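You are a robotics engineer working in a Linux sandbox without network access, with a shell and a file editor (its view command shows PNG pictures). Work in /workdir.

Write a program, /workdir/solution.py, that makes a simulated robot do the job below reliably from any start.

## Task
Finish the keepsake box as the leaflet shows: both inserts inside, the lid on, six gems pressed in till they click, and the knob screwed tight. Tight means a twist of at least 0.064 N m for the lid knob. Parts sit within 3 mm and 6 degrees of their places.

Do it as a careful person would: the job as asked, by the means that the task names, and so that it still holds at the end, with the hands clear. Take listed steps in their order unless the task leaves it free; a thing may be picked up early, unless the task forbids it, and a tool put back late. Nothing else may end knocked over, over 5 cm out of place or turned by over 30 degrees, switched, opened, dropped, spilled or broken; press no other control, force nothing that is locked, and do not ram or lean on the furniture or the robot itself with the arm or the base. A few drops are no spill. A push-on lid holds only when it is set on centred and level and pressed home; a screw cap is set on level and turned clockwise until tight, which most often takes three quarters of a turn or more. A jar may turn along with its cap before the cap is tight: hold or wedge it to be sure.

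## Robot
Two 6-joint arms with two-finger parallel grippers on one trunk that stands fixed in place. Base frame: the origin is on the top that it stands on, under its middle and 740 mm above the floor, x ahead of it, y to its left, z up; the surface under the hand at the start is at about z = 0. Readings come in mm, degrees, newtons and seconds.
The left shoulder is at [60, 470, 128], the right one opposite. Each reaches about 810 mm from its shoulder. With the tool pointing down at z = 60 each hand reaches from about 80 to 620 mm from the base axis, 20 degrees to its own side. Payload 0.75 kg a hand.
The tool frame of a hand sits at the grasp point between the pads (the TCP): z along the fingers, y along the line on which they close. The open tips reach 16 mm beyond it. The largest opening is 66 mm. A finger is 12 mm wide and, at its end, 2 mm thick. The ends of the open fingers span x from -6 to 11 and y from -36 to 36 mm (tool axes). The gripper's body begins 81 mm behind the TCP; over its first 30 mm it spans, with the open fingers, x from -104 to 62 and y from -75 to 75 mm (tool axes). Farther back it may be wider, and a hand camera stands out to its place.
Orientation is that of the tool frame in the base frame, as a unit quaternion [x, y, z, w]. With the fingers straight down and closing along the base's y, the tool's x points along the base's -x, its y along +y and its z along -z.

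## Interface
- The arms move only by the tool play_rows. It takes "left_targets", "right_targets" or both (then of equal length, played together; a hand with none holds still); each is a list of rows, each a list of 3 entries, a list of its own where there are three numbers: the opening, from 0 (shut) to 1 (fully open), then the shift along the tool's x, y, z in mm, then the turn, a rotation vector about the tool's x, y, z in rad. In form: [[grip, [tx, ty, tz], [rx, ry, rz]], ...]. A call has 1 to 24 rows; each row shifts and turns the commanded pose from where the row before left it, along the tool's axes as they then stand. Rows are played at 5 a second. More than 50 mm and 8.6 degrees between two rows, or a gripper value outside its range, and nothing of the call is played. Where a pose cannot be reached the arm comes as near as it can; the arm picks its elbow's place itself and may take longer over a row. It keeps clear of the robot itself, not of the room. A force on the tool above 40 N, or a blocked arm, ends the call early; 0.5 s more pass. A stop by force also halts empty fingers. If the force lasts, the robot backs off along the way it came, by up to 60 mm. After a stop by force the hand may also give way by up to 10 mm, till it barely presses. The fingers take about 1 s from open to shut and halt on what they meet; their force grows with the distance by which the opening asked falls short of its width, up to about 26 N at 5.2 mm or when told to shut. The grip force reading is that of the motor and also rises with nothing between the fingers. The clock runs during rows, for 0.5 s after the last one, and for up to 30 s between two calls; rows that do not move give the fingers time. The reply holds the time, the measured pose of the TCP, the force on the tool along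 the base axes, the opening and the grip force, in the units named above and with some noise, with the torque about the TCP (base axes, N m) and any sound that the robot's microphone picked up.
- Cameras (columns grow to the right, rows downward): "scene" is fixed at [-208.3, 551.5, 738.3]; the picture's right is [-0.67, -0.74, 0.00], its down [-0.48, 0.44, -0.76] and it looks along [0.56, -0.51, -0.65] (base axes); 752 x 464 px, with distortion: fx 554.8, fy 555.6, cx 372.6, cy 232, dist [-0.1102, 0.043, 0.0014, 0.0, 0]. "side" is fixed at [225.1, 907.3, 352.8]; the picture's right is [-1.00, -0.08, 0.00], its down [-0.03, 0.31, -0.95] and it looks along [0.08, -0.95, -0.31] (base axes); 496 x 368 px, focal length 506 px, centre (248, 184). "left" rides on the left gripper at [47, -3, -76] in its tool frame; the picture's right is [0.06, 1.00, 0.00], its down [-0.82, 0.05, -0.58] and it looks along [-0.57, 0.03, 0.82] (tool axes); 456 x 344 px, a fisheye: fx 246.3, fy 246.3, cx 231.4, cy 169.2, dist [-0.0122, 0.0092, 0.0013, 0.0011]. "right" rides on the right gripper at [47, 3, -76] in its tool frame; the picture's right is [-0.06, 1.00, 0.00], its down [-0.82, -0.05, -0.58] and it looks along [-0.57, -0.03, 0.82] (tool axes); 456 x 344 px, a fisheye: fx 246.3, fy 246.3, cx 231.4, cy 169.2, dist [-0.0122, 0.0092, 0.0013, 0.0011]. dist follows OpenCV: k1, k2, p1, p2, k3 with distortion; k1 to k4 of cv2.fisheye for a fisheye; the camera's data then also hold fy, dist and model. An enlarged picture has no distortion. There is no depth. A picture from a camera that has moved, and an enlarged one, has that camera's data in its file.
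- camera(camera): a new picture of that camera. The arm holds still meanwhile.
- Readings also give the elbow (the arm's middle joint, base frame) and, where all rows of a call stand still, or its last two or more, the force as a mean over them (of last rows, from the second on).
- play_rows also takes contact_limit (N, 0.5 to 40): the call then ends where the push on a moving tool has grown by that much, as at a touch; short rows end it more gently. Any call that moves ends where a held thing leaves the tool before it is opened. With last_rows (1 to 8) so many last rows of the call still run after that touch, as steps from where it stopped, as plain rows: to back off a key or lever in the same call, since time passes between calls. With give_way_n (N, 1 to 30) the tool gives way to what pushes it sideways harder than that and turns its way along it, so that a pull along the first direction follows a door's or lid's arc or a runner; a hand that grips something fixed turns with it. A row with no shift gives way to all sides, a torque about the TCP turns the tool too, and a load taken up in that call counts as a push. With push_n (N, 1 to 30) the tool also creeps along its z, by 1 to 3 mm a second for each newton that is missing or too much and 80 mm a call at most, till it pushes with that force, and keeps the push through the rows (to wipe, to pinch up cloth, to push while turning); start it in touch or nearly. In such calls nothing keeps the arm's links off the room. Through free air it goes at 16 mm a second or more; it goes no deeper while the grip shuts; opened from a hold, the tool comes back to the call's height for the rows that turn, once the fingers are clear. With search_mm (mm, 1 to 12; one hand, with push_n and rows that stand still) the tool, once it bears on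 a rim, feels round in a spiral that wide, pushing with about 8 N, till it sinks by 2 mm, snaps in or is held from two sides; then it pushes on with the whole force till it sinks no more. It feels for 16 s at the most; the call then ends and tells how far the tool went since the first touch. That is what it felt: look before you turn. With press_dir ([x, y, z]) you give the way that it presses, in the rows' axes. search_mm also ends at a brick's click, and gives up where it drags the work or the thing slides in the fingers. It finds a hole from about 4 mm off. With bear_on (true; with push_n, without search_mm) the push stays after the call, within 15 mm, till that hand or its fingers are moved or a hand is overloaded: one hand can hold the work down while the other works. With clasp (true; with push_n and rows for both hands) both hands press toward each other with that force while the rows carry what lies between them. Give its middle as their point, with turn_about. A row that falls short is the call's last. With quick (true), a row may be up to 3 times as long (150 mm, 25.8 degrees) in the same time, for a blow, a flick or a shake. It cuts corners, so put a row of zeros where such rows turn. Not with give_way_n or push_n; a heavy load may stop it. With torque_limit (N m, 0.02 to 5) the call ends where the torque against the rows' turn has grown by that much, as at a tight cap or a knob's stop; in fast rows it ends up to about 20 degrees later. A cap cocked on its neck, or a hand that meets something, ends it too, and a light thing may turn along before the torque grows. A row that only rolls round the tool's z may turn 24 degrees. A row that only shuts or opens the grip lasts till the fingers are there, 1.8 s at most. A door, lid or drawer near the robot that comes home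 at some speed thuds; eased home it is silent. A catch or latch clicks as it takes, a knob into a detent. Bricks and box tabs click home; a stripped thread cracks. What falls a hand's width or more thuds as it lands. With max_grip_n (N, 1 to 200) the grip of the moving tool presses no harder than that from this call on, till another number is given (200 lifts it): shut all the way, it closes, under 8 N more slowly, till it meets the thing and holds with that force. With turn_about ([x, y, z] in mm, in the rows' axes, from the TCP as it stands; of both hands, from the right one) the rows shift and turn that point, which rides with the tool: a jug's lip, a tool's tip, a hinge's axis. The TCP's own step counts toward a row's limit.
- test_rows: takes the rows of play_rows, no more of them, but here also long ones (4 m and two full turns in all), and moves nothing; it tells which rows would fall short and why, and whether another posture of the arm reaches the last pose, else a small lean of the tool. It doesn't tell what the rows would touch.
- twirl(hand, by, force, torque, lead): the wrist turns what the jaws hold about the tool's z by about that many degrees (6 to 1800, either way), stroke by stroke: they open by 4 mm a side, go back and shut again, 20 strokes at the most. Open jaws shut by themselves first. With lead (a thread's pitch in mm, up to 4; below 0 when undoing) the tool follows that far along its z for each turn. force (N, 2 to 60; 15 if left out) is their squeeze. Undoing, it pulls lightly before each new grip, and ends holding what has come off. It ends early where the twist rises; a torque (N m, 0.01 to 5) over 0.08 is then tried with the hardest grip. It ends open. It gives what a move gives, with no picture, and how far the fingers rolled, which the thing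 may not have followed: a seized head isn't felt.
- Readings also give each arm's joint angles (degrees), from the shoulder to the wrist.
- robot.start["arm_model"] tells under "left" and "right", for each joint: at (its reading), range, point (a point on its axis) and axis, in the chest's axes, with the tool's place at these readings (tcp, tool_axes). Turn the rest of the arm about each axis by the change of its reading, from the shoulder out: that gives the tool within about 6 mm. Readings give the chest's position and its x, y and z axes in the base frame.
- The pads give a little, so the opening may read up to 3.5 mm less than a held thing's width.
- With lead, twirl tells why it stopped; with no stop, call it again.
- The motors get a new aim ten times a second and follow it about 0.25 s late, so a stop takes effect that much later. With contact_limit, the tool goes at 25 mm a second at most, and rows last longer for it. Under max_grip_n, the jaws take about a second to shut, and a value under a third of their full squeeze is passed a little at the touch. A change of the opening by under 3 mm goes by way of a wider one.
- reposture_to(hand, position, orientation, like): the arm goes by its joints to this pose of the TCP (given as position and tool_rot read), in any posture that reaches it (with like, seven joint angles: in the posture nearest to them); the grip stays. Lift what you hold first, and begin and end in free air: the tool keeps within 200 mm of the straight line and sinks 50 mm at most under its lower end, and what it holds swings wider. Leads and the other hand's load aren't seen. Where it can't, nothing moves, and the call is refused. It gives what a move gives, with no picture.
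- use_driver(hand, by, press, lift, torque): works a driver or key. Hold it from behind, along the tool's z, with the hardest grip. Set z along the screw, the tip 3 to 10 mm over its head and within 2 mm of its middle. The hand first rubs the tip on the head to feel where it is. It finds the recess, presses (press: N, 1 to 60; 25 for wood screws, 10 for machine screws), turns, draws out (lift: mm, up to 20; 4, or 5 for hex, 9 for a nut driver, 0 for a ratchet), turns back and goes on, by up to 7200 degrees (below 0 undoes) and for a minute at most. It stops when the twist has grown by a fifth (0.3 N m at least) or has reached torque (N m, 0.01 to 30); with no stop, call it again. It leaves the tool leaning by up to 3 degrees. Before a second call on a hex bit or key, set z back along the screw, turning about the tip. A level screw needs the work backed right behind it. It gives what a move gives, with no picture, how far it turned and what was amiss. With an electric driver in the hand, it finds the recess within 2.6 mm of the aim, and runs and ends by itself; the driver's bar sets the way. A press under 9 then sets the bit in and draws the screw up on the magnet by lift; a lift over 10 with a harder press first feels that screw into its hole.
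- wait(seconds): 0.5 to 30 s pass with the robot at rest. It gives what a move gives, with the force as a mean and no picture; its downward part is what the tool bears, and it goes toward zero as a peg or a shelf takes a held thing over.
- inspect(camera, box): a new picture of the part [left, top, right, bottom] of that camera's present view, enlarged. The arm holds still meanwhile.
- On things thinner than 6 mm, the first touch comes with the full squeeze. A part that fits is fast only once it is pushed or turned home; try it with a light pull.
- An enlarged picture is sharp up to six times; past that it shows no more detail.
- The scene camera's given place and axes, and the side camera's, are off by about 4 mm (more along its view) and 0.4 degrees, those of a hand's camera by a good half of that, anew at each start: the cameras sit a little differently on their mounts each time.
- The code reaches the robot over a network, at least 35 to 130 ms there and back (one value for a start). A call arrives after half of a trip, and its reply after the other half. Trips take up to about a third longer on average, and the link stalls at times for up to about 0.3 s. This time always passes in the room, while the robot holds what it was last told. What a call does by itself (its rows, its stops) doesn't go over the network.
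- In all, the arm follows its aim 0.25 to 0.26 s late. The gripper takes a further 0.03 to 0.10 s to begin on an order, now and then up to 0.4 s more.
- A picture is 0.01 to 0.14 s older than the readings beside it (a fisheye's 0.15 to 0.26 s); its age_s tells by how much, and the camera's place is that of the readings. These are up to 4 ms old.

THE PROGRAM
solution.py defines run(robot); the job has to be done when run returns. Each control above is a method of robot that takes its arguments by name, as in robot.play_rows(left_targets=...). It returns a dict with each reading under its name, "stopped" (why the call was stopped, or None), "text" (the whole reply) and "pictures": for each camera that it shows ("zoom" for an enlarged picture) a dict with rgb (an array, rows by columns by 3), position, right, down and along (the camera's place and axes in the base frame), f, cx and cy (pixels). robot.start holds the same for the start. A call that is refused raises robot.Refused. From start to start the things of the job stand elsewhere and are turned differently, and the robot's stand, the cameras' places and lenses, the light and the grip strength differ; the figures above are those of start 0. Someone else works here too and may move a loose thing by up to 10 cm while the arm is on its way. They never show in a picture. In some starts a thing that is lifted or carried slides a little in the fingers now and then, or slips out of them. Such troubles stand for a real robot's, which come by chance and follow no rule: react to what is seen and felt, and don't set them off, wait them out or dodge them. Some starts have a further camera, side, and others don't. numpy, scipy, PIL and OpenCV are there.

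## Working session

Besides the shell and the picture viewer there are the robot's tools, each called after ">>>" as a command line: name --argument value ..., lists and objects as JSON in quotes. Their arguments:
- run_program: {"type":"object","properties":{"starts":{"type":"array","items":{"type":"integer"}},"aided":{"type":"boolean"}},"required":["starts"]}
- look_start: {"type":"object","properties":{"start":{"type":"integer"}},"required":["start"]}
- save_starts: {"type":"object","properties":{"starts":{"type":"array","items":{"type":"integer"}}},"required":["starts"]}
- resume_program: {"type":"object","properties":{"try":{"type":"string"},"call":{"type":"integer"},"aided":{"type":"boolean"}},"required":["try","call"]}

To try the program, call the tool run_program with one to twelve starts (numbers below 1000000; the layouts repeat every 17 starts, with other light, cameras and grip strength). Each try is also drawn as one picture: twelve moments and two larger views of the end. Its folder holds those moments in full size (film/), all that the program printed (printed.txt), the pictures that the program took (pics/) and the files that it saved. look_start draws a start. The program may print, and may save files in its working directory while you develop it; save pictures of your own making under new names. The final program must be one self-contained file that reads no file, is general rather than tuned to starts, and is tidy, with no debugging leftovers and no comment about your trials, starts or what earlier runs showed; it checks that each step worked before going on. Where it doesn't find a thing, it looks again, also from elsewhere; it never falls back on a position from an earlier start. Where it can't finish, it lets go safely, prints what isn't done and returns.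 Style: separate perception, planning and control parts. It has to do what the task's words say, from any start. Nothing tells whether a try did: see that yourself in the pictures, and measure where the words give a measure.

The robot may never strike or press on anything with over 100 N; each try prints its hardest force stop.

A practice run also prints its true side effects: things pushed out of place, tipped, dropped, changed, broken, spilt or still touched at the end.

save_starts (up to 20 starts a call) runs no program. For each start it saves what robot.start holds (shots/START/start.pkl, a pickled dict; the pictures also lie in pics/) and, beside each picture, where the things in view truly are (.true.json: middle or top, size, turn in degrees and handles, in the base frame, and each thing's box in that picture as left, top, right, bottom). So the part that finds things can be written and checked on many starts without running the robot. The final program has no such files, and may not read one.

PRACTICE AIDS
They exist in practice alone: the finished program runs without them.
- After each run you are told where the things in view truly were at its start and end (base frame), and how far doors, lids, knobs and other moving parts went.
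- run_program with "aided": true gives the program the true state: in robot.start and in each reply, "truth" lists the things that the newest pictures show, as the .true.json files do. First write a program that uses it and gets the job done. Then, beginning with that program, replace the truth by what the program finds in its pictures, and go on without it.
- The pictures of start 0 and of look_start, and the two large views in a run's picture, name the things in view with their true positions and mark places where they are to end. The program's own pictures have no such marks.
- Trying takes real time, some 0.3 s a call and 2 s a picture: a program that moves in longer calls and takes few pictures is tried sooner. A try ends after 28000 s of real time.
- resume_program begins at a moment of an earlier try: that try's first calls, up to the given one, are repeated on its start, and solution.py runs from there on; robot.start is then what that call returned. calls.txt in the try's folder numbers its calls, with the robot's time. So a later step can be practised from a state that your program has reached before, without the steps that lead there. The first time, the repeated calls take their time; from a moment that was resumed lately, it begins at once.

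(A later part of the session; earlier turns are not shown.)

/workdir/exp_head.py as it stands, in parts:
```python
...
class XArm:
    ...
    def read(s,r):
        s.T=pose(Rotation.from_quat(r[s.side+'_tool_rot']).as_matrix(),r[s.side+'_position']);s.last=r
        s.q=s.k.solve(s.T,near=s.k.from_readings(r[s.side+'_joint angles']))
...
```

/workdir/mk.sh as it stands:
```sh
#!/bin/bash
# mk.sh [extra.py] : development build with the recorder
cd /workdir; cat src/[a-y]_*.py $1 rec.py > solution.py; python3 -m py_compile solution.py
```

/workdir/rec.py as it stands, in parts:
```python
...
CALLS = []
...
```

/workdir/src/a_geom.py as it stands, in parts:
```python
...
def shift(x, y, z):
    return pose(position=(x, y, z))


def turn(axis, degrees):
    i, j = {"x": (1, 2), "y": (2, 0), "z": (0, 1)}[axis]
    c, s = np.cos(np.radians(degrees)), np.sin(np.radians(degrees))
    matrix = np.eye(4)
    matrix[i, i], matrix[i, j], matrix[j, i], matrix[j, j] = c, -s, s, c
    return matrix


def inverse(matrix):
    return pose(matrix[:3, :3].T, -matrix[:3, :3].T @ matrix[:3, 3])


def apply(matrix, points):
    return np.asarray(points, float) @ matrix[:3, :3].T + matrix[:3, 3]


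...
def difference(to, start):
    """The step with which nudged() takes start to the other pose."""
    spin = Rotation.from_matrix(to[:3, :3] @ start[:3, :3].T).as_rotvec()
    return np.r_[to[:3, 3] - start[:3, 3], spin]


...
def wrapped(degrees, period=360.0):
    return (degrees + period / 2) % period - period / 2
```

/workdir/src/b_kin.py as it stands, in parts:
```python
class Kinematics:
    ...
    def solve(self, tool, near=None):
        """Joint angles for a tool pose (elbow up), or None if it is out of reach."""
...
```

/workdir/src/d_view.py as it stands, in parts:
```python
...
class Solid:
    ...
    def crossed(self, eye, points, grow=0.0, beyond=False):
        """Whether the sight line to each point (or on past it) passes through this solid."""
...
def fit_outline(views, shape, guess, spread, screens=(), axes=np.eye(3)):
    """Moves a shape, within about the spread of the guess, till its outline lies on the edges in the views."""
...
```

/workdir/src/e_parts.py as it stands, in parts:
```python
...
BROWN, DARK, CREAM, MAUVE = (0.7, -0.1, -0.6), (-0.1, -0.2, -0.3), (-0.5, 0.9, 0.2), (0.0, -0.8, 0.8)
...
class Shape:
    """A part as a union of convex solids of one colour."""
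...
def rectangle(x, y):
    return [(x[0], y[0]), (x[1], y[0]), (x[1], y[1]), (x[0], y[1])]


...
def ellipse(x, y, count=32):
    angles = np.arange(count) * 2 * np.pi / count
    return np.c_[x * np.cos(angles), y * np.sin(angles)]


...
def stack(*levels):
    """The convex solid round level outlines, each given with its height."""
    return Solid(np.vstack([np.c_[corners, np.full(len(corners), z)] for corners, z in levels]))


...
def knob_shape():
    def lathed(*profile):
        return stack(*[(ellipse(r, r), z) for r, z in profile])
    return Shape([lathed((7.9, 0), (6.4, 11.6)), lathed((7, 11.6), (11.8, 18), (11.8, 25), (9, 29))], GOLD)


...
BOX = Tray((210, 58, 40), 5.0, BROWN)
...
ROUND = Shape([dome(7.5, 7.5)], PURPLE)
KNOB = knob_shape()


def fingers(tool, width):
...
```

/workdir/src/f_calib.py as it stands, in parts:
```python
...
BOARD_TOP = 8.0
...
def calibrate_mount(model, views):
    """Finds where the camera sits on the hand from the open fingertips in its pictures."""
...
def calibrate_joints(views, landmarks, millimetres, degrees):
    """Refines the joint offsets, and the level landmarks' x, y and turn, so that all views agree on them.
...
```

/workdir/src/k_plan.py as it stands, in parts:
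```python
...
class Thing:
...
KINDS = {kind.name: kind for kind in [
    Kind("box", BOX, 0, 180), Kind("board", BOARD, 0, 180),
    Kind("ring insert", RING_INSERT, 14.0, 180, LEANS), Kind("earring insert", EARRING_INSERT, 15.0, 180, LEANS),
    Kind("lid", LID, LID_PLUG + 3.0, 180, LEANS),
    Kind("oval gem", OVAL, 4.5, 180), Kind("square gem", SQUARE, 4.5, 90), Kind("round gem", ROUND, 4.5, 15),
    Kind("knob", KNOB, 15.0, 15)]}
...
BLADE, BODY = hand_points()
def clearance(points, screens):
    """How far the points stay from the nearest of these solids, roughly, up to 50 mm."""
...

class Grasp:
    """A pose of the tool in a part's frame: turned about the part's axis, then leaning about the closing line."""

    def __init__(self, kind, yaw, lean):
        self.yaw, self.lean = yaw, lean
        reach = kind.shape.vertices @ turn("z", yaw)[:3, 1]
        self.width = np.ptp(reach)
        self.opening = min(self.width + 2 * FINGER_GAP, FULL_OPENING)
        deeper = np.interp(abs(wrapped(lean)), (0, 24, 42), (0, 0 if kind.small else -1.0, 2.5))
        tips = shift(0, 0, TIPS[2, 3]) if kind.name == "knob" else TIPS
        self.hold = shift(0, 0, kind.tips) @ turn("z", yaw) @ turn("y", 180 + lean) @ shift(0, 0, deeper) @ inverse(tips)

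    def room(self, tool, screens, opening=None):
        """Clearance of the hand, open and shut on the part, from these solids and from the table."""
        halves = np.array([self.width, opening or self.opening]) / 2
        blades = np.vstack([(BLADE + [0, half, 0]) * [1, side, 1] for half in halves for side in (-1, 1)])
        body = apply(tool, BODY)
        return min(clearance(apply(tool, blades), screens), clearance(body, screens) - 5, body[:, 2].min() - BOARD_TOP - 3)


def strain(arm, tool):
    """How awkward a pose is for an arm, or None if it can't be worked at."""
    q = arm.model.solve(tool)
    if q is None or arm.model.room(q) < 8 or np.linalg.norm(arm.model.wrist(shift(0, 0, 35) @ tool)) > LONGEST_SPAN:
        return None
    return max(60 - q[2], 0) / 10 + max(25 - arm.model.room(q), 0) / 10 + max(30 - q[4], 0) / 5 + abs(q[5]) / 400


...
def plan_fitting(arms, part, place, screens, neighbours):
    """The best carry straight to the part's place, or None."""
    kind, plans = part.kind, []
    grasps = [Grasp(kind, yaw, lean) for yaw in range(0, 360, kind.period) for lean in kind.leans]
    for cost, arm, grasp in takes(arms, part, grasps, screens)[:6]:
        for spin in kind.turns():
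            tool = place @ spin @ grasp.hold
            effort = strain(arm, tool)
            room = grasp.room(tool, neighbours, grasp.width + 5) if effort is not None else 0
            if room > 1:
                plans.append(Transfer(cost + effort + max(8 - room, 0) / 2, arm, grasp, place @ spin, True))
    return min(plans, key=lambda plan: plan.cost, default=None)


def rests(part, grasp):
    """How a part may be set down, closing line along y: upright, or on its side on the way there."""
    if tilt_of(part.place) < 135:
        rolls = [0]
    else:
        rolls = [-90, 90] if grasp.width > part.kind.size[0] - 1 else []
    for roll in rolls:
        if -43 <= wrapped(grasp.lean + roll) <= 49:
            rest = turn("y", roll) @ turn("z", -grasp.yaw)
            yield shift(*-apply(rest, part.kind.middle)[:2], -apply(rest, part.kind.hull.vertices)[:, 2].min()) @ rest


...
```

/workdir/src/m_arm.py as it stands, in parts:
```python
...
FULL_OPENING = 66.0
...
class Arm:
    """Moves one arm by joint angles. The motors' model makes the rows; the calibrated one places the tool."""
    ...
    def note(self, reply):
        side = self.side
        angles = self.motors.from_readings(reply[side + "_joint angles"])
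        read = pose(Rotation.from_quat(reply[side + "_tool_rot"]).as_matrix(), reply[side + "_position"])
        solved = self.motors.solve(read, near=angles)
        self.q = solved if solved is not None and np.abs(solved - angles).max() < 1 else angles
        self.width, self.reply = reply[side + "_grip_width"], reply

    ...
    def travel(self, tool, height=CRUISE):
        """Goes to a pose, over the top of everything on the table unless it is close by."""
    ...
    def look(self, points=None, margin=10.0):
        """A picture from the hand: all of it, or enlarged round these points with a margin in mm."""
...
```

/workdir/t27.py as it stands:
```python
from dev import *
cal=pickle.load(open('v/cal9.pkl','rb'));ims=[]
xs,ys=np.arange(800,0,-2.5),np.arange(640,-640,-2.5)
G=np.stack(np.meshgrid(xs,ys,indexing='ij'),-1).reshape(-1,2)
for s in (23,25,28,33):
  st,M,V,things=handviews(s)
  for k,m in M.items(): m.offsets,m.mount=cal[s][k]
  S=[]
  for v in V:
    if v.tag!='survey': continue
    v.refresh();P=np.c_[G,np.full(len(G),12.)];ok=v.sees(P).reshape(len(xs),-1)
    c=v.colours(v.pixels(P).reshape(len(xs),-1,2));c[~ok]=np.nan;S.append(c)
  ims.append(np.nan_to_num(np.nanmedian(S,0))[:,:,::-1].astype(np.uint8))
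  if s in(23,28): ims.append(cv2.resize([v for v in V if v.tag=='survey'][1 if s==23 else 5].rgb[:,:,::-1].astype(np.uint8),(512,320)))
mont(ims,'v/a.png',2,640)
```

View /workdir/v/a.png

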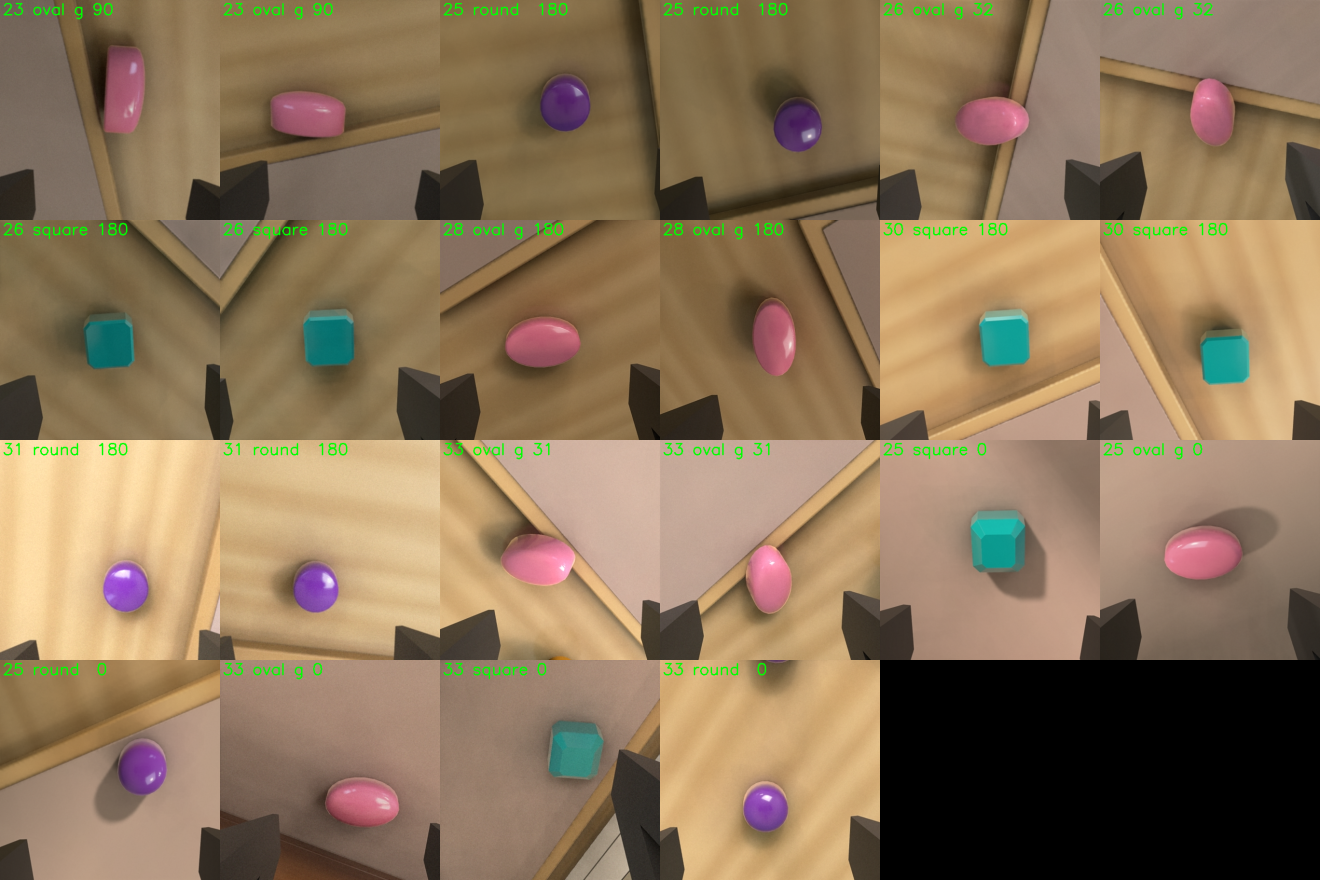

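```bash
cd /workdir
python3 - <<'EOF'
p='/workdir/src/k_plan.py';s=open(p).read()
s=s.replace("if -43 <= wrapped(grasp.lean + roll) <= 49:","if -49 <= wrapped(grasp.lean + roll) <= 43:")
s=s.replace('''    def room(self, tool, screens, opening=None):
        """Clearance of the hand, open and shut on the part, from these solids and from the table."""
        halves = np.array([self.width, opening or self.opening]) / 2
        blades = np.vstack([(BLADE + [0, half, 0]) * [1, side, 1] for half in halves for side in (-1, 1)])
        body = apply(tool, BODY)
        return min(clearance(apply(tool, blades), screens), clearance(body, screens) - 5, body[:, 2].min() - BOARD_TOP - 3)
''','''    def room(self, tool, screens):
        return hand_room(tool, (self.width, self.opening), screens)
''').replace('''class Grasp:''','''def hand_room(tool, openings, screens):
    """Clearance of the hand, at each of these openings, from the solids, and of its body from the table."""
    blades = np.vstack([(BLADE + [0, opening / 2, 0]) * [1, side, 1] for opening in openings for side in (-1, 1)])
    body = apply(tool, BODY)
    return min(clearance(apply(tool, blades), screens), clearance(body, screens) - 5, body[:, 2].min() - BOARD_TOP - 3)


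class Grasp:''').replace("room = grasp.room(tool, neighbours, grasp.width + 5) if","room = hand_room(tool, (grasp.width, grasp.width + 5), neighbours) if")
s=s.replace("if q is None or arm.model.room(q) < 8 or np","if q is None or arm.model.room(q) < 8 or abs(q[3]) > 100 or q[4] < 20 or np")
s+='''

def vantages(arms, thing, screens, lean, away, height, headings=range(0, 360, 15)):
    """Poses of an open hand that look at a thing from so far away and so high, as (cost, arm, tool), best first."""
    found = []
    for arm in arms:
        for heading in headings:
            attitude = turn("z", heading) @ turn("y", 180 + lean)
            eye = thing.middle + apply(turn("z", heading), (-away, 0, height))
            tool = shift(*(eye - apply(attitude, arm.model.mount[:3, 3]))) @ attitude
            cost = strain(arm, tool)
            room = hand_room(tool, (FULL_OPENING,), screens) if cost is not None else 0
            if room > 8:
                hidden = sum(solid.crossed(apply(inverse(place), eye), apply(inverse(place), thing.points), 3, beyond).mean()
                             * (10 - 8 * beyond) for solid, place in screens for beyond in (False, True))
                found.append((cost + hidden + max(25 - room, 0) / 8 + np.abs(arm.model.solve(tool) - arm.q).sum() / 300, arm, tool))
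    return sorted(found, key=lambda vantage: vantage[0])
'''
open(p,'w').write(s)
p='/workdir/src/e_parts.py';s=open(p).read()
s=s.replace("KNOB = knob_shape()\n","""KNOB = knob_shape()
LEAFLET = Shape([stack((rectangle((-210, 210), (0, 195)), 0), (rectangle((-210, 210), (190, 195)), 265))], CREAM)
""")
open(p,'w').write(s)
EOF
cat > e8.py <<'EOF'
def run(robot):
    arms=[Arm(robot,'left'),Arm(robot,'right')]
    T={}
    def see(r):
        for t in r['truth']: T.setdefault(t['name'],{})[tuple(t['centre'])]=t
    see(robot.start)
    def down(p,yaw=0,tilt=0): return shift(*p)@turn('z',yaw)@turn('y',180+tilt)
    def park(a): a.travel(down([230,400 if a.side=='left' else -400,220]))
    park(arms[1]);V=[];OUT=[]
    for a,s in zip(arms,(1,-1)):
        W=[]
        for p,yaw,tilt in [((340,130*s,220),-90*s,0),((450,250*s,250),0,0),((320,240*s,290),0,0),((190,240*s,290),0,8),((300,260*s,240),90*s,0)]:
            a.travel(down(p,yaw,tilt));W.append(a.look());see(CALLS[-1][2]);OUT.append(('survey',len(CALLS),a.side,a.q,a.width,None))
        calibrate_mount(a.model,W);V+=W;park(a)
    robot.camera(camera='scene');see(CALLS[-1][2])
    def truth_place(t): return shift(*t['centre'][:2],t['foot_top_z'][0])@turn('z',t['yaw'])
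    first=lambda n:list(T[n].values())[0]
    box=Thing(KINDS['box'],truth_place(first('keepsake box')));board=Thing(KINDS['board'],shift(0,0,8)@truth_place(first('keepsake box project board')))
    B0=box.place.copy()
    calibrate_joints(V,[board],20,3);calibrate_joints(V,[board],10,2)
    box.place=fit_outline(V,BOX,box.place,[6,6,.01,.01,.01,2]).place
    calibrate_joints(V,[board,box],6,1.5);calibrate_joints(V,[board,box],3,1)
    note('cal',arms[0].model.offsets,arms[1].model.offsets,difference(box.place,B0))
    off=shift(*(box.place-B0)[:3,3]);things=[]
    for n,ts in T.items():
        k=n.replace('keepsake box lid','lid').replace('lid knob','knob').replace('yellow ','').replace('red ','')
        if k in KINDS:
            for t in ts.values():
                th=Thing(KINDS[k],off@truth_place(t)@turn('z',90 if 'oval' in k else 0));th.name=n;th.t=t;things.append(th)
    lf=first('keepsake box leaflet')
    fixed=[box.screen,(LEAFLET.solids[0],off@truth_place(lf)@shift(0,-96,0))]+[(stack((ellipse(r,r,8),0),(ellipse(r,r,8),h)),shift(x,y,0)) for r,h,x,y in((120,130,60,470),(120,130,60,-470),(60,400,0,0))]
    cur=arms[1]
    for th in sorted(things,key=lambda t:t.place[1,3]):
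        if not th.kind.small or 'red' in th.name or 'yellow' in th.name: continue
        scr=fixed+[t.screen for t in things if t is not th]
        for tag,lean,away,height in(('top',0,45,140),('low',-45,220,65)):
            vs=vantages([cur],th,scr,lean,away,height) or vantages(arms,th,scr,lean,away,height)
            if not vs: note('no vantage',tag,th.name);continue
            c,a,tool=vs[0]
            if a is not cur: park(cur);cur=a
            a.travel(tool,130);a.look(th.points,12);OUT.append((tag,len(CALLS),a.side,a.q,a.width,th.t));note(tag,th.name,len(vs),c,a.q)
    park(cur)
    pickle.dump((OUT,{a.side:(a.model.offsets,a.model.mount) for a in arms},[t for ts in T.values() for t in ts.values()],off),open('out.pkl','wb'))
EOF
./mk.sh e8.py
```

```text
(no output)
```

>>> run_program --starts '[40,42,43,45,48,50]' --aided true

```text
start 40: the program ran to its end; ended at 201 s after 70 calls; force stops 0; side effects: none; picture: runs/016_start40/film.png
truly, at the start (base frame, mm): ring insert middle [166.0, 253.0, 20.0], turned 69.0 degrees; earring insert middle [391.0, -307.0, 19.0], turned -73.0 degrees; keepsake box lid middle [316.0, 310.0, 20.0], turned 116.0 degrees; oval gem middle [140.0, 91.0, 8.0], turned -105.0 degrees; oval gem middle [99.0, -198.0, 6.0], turned 47.0 degrees; square gem middle [244.0, -359.0, 6.0], turned -11.0 degrees; square gem middle [333.0, -208.0, 14.0], turned -147.0 degrees; round gem middle [316.0, -103.0, 14.0], turned -60.0 degrees; round gem middle [218.0, -298.0, 14.0], turned 164.0 degrees; lid knob middle [167.0, -88.0, 22.0], turned 81.0 degrees; keepsake box middle [320.0, 37.0, 28.0], turned -90.0 degrees; yellow oval gem middle [270.0, -173.0, 14.0], turned -70.0 degrees; keepsake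 box project board middle [300.0, 37.0, 4.0], turned -90.0 degrees; red square gem middle [215.0, -228.0, 14.0], turned -70.0 degrees; keepsake box leaflet middle [554.0, 124.0, 133.0], turned -90.0 degrees
truly, at the end (base frame, mm): ring insert middle [166.0, 253.0, 20.0], turned 69.0 degrees; earring insert middle [391.0, -307.0, 19.0], turned -73.0 degrees; keepsake box lid middle [316.0, 310.0, 20.0], turned 116.0 degrees; oval gem middle [140.0, 91.0, 8.0], turned -105.0 degrees; oval gem middle [99.0, -198.0, 6.0], turned 47.0 degrees; square gem middle [244.0, -359.0, 6.0], turned -11.0 degrees; square gem middle [333.0, -208.0, 14.0], turned -147.0 degrees; round gem middle [316.0, -103.0, 14.0], turned -60.0 degrees; round gem middle [218.0, -298.0, 14.0], turned 164.0 degrees; lid knob middle [167.0, -88.0, 22.0], turned 81.0 degrees; pink t-shirt middle [276.0, 576.0, 32.0], its own corners (two of the hem, then the upper outer ends) [[191.0, 562.0, 2.0], [268.0, 580.0, 1.0], [324.0, 478.0, 1.0], [219.0, 650.0, 1.0]], the middle of its top edge [366.0, 549.0, 2.0], 20% lying open; red square gem middle [215.0, -228.0, 14.0], turned -70.0 degrees; yellow oval gem middle [270.0, -173.0, 14.0], turned -70.0 degrees; keepsake box middle [320.0, 37.0, 28.0], turned -90.0 degrees; keepsake box project board middle [300.0, 37.0, 4.0], turned -90.0 degrees; keepsake box leaflet middle [554.0, 124.0, 133.0], turned -90.0 degrees

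start 42: the program ran to its end; ended at 194 s after 70 calls; force stops 0; side effects: none; picture: runs/016_start42/film.png
truly, at the start (base frame, mm): ring insert middle [403.0, 74.0, 20.0], turned -110.0 degrees; earring insert middle [152.0, -50.0, 19.0], turned -86.0 degrees; keepsake box lid middle [234.0, 360.0, 20.0], turned -88.0 degrees; oval gem middle [354.0, -190.0, 14.0], turned -77.0 degrees; oval gem middle [351.0, -62.0, 14.0], turned -154.0 degrees; square gem middle [409.0, -250.0, 14.0], turned -13.0 degrees; square gem middle [197.0, 107.0, 14.0], turned -179.0 degrees; round gem middle [208.0, -258.0, 14.0], turned 72.0 degrees; round gem middle [351.0, -299.0, 6.0], turned -11.0 degrees; lid knob middle [409.0, -81.0, 22.0], turned 69.0 degrees; keepsake box middle [320.0, 87.0, 28.0], turned -90.0 degrees; yellow oval gem middle [270.0, -123.0, 14.0], turned -70.0 degrees; keepsake box project board middle [300.0, 87.0, 4.0], turned -90.0 degrees; keepsake box leaflet middle [553.0, 87.0, 133.0], turned -89.0 degrees; red square gem middle [215.0, -178.0, 14.0], turned -70.0 degrees
truly, at the end (base frame, mm): ring insert middle [403.0, 74.0, 20.0], turned -110.0 degrees; earring insert middle [152.0, -50.0, 19.0], turned -86.0 degrees; keepsake box lid middle [234.0, 360.0, 20.0], turned -88.0 degrees; oval gem middle [354.0, -190.0, 14.0], turned -77.0 degrees; oval gem middle [351.0, -62.0, 14.0], turned -154.0 degrees; square gem middle [409.0, -250.0, 14.0], turned -13.0 degrees; square gem middle [197.0, 107.0, 14.0], turned -179.0 degrees; round gem middle [208.0, -258.0, 14.0], turned 72.0 degrees; round gem middle [351.0, -299.0, 6.0], turned -11.0 degrees; lid knob middle [409.0, -81.0, 22.0], turned 69.0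 degrees; pink t-shirt middle [276.0, 626.0, 32.0], its own corners (two of the hem, then the upper outer ends) [[191.0, 612.0, 2.0], [268.0, 630.0, 1.0], [324.0, 528.0, 1.0], [219.0, 700.0, 1.0]], the middle of its top edge [366.0, 599.0, 2.0], 20% lying open; red square gem middle [215.0, -178.0, 14.0], turned -70.0 degrees; yellow oval gem middle [270.0, -123.0, 14.0], turned -70.0 degrees; keepsake box middle [320.0, 87.0, 28.0], turned -90.0 degrees; keepsake box project board middle [300.0, 87.0, 4.0], turned -90.0 degrees

start 43: the program ran to its end; ended at 166 s after 65 calls; force stops 0; side effects: none; picture: runs/016_start43/film.png
truly, at the start (base frame, mm): ring insert middle [289.0, 309.0, 20.0], turned 59.0 degrees; earring insert middle [447.0, -366.0, 19.0], turned 90.0 degrees; keepsake box lid middle [402.0, 254.0, 20.0], turned 87.0 degrees; oval gem middle [268.0, -379.0, 12.0], turned 15.0 degrees; oval gem middle [268.0, -149.0, 14.0], turned -122.0 degrees; square gem middle [208.0, -247.0, 14.0], turned 27.0 degrees; square gem middle [531.0, -314.0, 6.0], turned -137.0 degrees; round gem middle [447.0, -43.0, 14.0], turned 52.0 degrees; round gem middle [153.0, -212.0, 6.0], turned 106.0 degrees; lid knob middle [313.0, -104.0, 22.0], turned 88.0 degrees; yellow oval gem middle [320.0, -223.0, 14.0], turned -70.0 degrees; keepsake box middle [370.0, -13.0, 28.0], turned -90.0 degrees; red square gem middle [265.0, -278.0, 14.0], turned -70.0 degrees; keepsake box project board middle [350.0, -13.0, 4.0], turned -90.0 degrees; keepsake box leaflet middle [605.0, -14.0, 133.0], turned -89.0 degrees
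truly, at the end (base frame, mm): ring insert middle [289.0, 309.0, 20.0], turned 59.0 degrees; earring insert middle [447.0, -366.0, 19.0], turned 90.0 degrees; keepsake box lid middle [402.0, 254.0, 20.0], turned 87.0 degrees; oval gem middle [268.0, -379.0, 12.0], turned 15.0 degrees; oval gem middle [268.0, -149.0, 14.0], turned -122.0 degrees; square gem middle [208.0, -247.0, 14.0], turned 27.0 degrees; square gem middle [531.0, -314.0, 6.0], turned -137.0 degrees; round gem middle [447.0, -43.0, 14.0], turned 52.0 degrees; round gem middle [153.0, -212.0, 6.0], turned 106.0 degrees; lid knob middle [313.0, -104.0, 22.0], turned 88.0 degrees; red square gem middle [265.0, -278.0, 14.0], turned -70.0 degrees; pink t-shirt middle [326.0, 526.0, 32.0], its own corners (two of the hem, then the upper outer ends) [[241.0, 512.0, 2.0], [318.0, 530.0, 1.0], [374.0, 428.0, 1.0], [269.0, 600.0, 1.0]], the middle of its top edge [416.0, 499.0, 2.0], 20% lying open; yellow oval gem middle [320.0, -223.0, 14.0], turned -70.0 degrees

start 45: the program ran to its end; ended at 168 s after 65 calls; force stops 0; side effects: none; picture: runs/016_start45/film.png
truly, at the start (base frame, mm): ring insert middle [278.0, 195.0, 20.0], turned -28.0 degrees; earring insert middle [289.0, -393.0, 19.0], turned 171.0 degrees; keepsake box lid middle [475.0, 248.0, 20.0], turned 177.0 degrees; oval gem middle [526.0, -394.0, 6.0], turned 155.0 degrees; oval gem middle [411.0, -211.0, 14.0], turned -35.0 degrees; square gem middle [219.0, -218.0, 14.0], turned -106.0 degrees; square gem middle [449.0, -45.0, 14.0], turned 26.0 degrees; round gem middle [332.0, -490.0, 6.0], turned -28.0 degrees; round gem middle [455.0, -208.0, 14.0], turned -33.0 degrees; lid knob middle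 [172.0, -231.0, 14.0], turned -162.0 degrees; yellow oval gem middle [320.0, -273.0, 14.0], turned -70.0 degrees; keepsake box middle [370.0, -63.0, 28.0], turned -90.0 degrees; red square gem middle [265.0, -328.0, 14.0], turned -70.0 degrees; keepsake box project board middle [350.0, -63.0, 4.0], turned -90.0 degrees; keepsake box leaflet middle [608.0, -48.0, 133.0], turned -89.0 degrees; pink t-shirt middle [326.0, 476.0, 32.0], its own corners (two of the hem, then the upper outer ends) [[241.0, 462.0, 2.0], [318.0, 480.0, 1.0], [374.0, 378.0, 1.0], [269.0, 550.0, 1.0]], the middle of its top edge [416.0, 449.0, 2.0], 20% lying open
truly, at the end (base frame, mm): ring insert middle [278.0, 195.0, 20.0], turned -28.0 degrees; earring insert middle [289.0, -393.0, 19.0], turned 171.0 degrees; keepsake box lid middle [475.0, 248.0, 20.0], turned 177.0 degrees; oval gem middle [526.0, -394.0, 6.0], turned 155.0 degrees; oval gem middle [411.0, -211.0, 14.0], turned -35.0 degrees; square gem middle [219.0, -218.0, 14.0], turned -106.0 degrees; square gem middle [449.0, -45.0, 14.0], turned 26.0 degrees; round gem middle [332.0, -490.0, 6.0], turned -28.0 degrees; round gem middle [455.0, -208.0, 14.0], turned -33.0 degrees; lid knob middle [172.0, -231.0, 14.0], turned -162.0 degrees; red square gem middle [265.0, -328.0, 14.0], turned -70.0 degrees; pink t-shirt middle [326.0, 476.0, 32.0], its own corners (two of the hem, then the upper outer ends) [[241.0, 462.0, 2.0], [318.0, 480.0, 1.0], [374.0, 378.0, 1.0], [269.0, 550.0, 1.0]], the middle of its top edge [416.0, 449.0, 2.0], 20% lying open; yellow oval gem middle [320.0, -273.0, 14.0], turned -70.0 degrees; keepsake box middle [370.0, -63.0, 28.0], turned -90.0 degrees; keepsake box project board middle [350.0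, -63.0, 4.0], turned -90.0 degrees

start 48: the program ran to its end; ended at 177 s after 65 calls; force stops 0; side effects: none; picture: runs/016_start48/film.png
truly, at the start (base frame, mm): ring insert middle [246.0, 221.0, 20.0], turned -60.0 degrees; earring insert middle [286.0, 49.0, 19.0], turned 73.0 degrees; keepsake box lid middle [332.0, 353.0, 20.0], turned 176.0 degrees; oval gem middle [455.0, -72.0, 14.0], turned 64.0 degrees; oval gem middle [301.0, -261.0, 14.0], turned -79.0 degrees; square gem middle [189.0, -337.0, 6.0], turned -107.0 degrees; square gem middle [458.0, -116.0, 14.0], turned -133.0 degrees; round gem middle [174.0, -22.0, 6.0], turned 103.0 degrees; round gem middle [416.0, -382.0, 6.0], turned 117.0 degrees; lid knob middle [224.0, -217.0, 22.0], turned -86.0 degrees; keepsake box middle [370.0, 37.0, 28.0], turned -90.0 degrees; yellow oval gem middle [320.0, -173.0, 14.0], turned -70.0 degrees; keepsake box project board middle [350.0, 37.0, 4.0], turned -90.0 degrees; red square gem middle [265.0, -228.0, 14.0], turned -70.0 degrees; keepsake box leaflet middle [600.0, 37.0, 133.0], turned -90.0 degrees
truly, at the end (base frame, mm): ring insert middle [246.0, 221.0, 20.0], turned -60.0 degrees; earring insert middle [286.0, 49.0, 19.0], turned 73.0 degrees; keepsake box lid middle [332.0, 353.0, 20.0], turned 176.0 degrees; oval gem middle [455.0, -72.0, 14.0], turned 64.0 degrees; oval gem middle [301.0, -261.0, 14.0], turned -79.0 degrees; square gem middle [189.0, -337.0, 6.0], turned -107.0 degrees; square gem middle [458.0, -116.0, 14.0], turned -133.0 degrees; round gem middle [174.0, -22.0, 6.0], turned 103.0 degrees; round gem middle [416.0, -382.0, 6.0], turned 117.0 degrees; lid knob middle [224.0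, -217.0, 22.0], turned -86.0 degrees; pink t-shirt middle [326.0, 576.0, 32.0], its own corners (two of the hem, then the upper outer ends) [[241.0, 562.0, 2.0], [318.0, 580.0, 1.0], [374.0, 478.0, 1.0], [269.0, 650.0, 1.0]], the middle of its top edge [416.0, 549.0, 2.0], 20% lying open; red square gem middle [265.0, -228.0, 14.0], turned -70.0 degrees; yellow oval gem middle [320.0, -173.0, 14.0], turned -70.0 degrees; keepsake box middle [370.0, 37.0, 28.0], turned -90.0 degrees; keepsake box project board middle [350.0, 37.0, 4.0], turned -90.0 degrees

start 50: the program ran to its end; ended at 198 s after 68 calls; force stops 0; side effects: none; picture: runs/016_start50/film.png
truly, at the start (base frame, mm): ring insert middle [167.0, 255.0, 20.0], turned -97.0 degrees; earring insert middle [356.0, -94.0, 19.0], turned -173.0 degrees; keepsake box lid middle [233.0, 397.0, 20.0], turned -153.0 degrees; oval gem middle [265.0, 97.0, 14.0], turned 17.0 degrees; oval gem middle [457.0, -202.0, 11.0], turned -123.0 degrees; square gem middle [428.0, 1.0, 14.0], turned 113.0 degrees; square gem middle [162.0, -16.0, 14.0], turned -39.0 degrees; round gem middle [392.0, -335.0, 6.0], turned -48.0 degrees; round gem middle [367.0, -291.0, 6.0], turned 180.0 degrees; lid knob middle [488.0, -154.0, 14.0], turned 173.0 degrees; yellow oval gem middle [270.0, -123.0, 14.0], turned -70.0 degrees; keepsake box middle [320.0, 87.0, 28.0], turned -90.0 degrees; red square gem middle [215.0, -178.0, 14.0], turned -70.0 degrees; keepsake box project board middle [300.0, 87.0, 4.0], turned -90.0 degrees; keepsake box leaflet middle [553.0, 109.0, 133.0], turned -90.0 degrees
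truly, at the end (base frame, mm): ring insert middle [167.0, 255.0, 20.0], turned -97.0 degrees; earring insert middle [356.0, -94.0, 19.0], turned -173.0 degrees; keepsake box lid middle [233.0, 397.0, 20.0], turned -153.0 degrees; oval gem middle [265.0, 97.0, 14.0], turned 17.0 degrees; oval gem middle [457.0, -202.0, 11.0], turned -123.0 degrees; square gem middle [428.0, 1.0, 14.0], turned 113.0 degrees; square gem middle [221.0, -77.0, 14.0], turned -9.0 degrees; round gem middle [392.0, -335.0, 6.0], turned -48.0 degrees; round gem middle [367.0, -291.0, 6.0], turned 180.0 degrees; lid knob middle [488.0, -154.0, 14.0], turned 173.0 degrees; pink t-shirt middle [276.0, 626.0, 32.0], its own corners (two of the hem, then the upper outer ends) [[191.0, 612.0, 2.0], [268.0, 630.0, 1.0], [324.0, 528.0, 1.0], [219.0, 700.0, 1.0]], the middle of its top edge [366.0, 599.0, 2.0], 20% lying open; red square gem middle [215.0, -178.0, 14.0], turned -70.0 degrees; yellow oval gem middle [270.0, -123.0, 14.0], turned -70.0 degrees; keepsake box middle [320.0, 87.0, 28.0], turned -90.0 degrees; keepsake box project board middle [300.0, 87.0, 4.0], turned -90.0 degrees
```

```bash
cd /workdir; ls; wc -l src/*
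```

```text
__pycache__
dev.py
e1.py
e2.py
e3.py
e4.py
e5.py
e6.py
e7.py
e8.py
exp_head.py
mk.sh
mkexp.sh
mkres.py
mont.py
pics
plot.py
r1.py
r2.py
r3.py
rec.py
runs
shots
solution.py
src
start0
t1.py
t10.py
t11.py
t12.py
t13.py
t14.py
t15.py
t16.py
t17.py
t18.py
t19.py
t2.py
t20.py
t21.py
t22.py
t23.py
t24.py
t25.py
t26.py
t27.py
t28.py
t3.py
t4.py
t5.py
t6.py
t7.py
t8.py
t9.py
v
   64 src/a_geom.py
   78 src/b_kin.py
  223 src/d_view.py
  177 src/e_parts.py
   72 src/f_calib.py
  220 src/k_plan.py
  159 src/m_arm.py
  993 total
```

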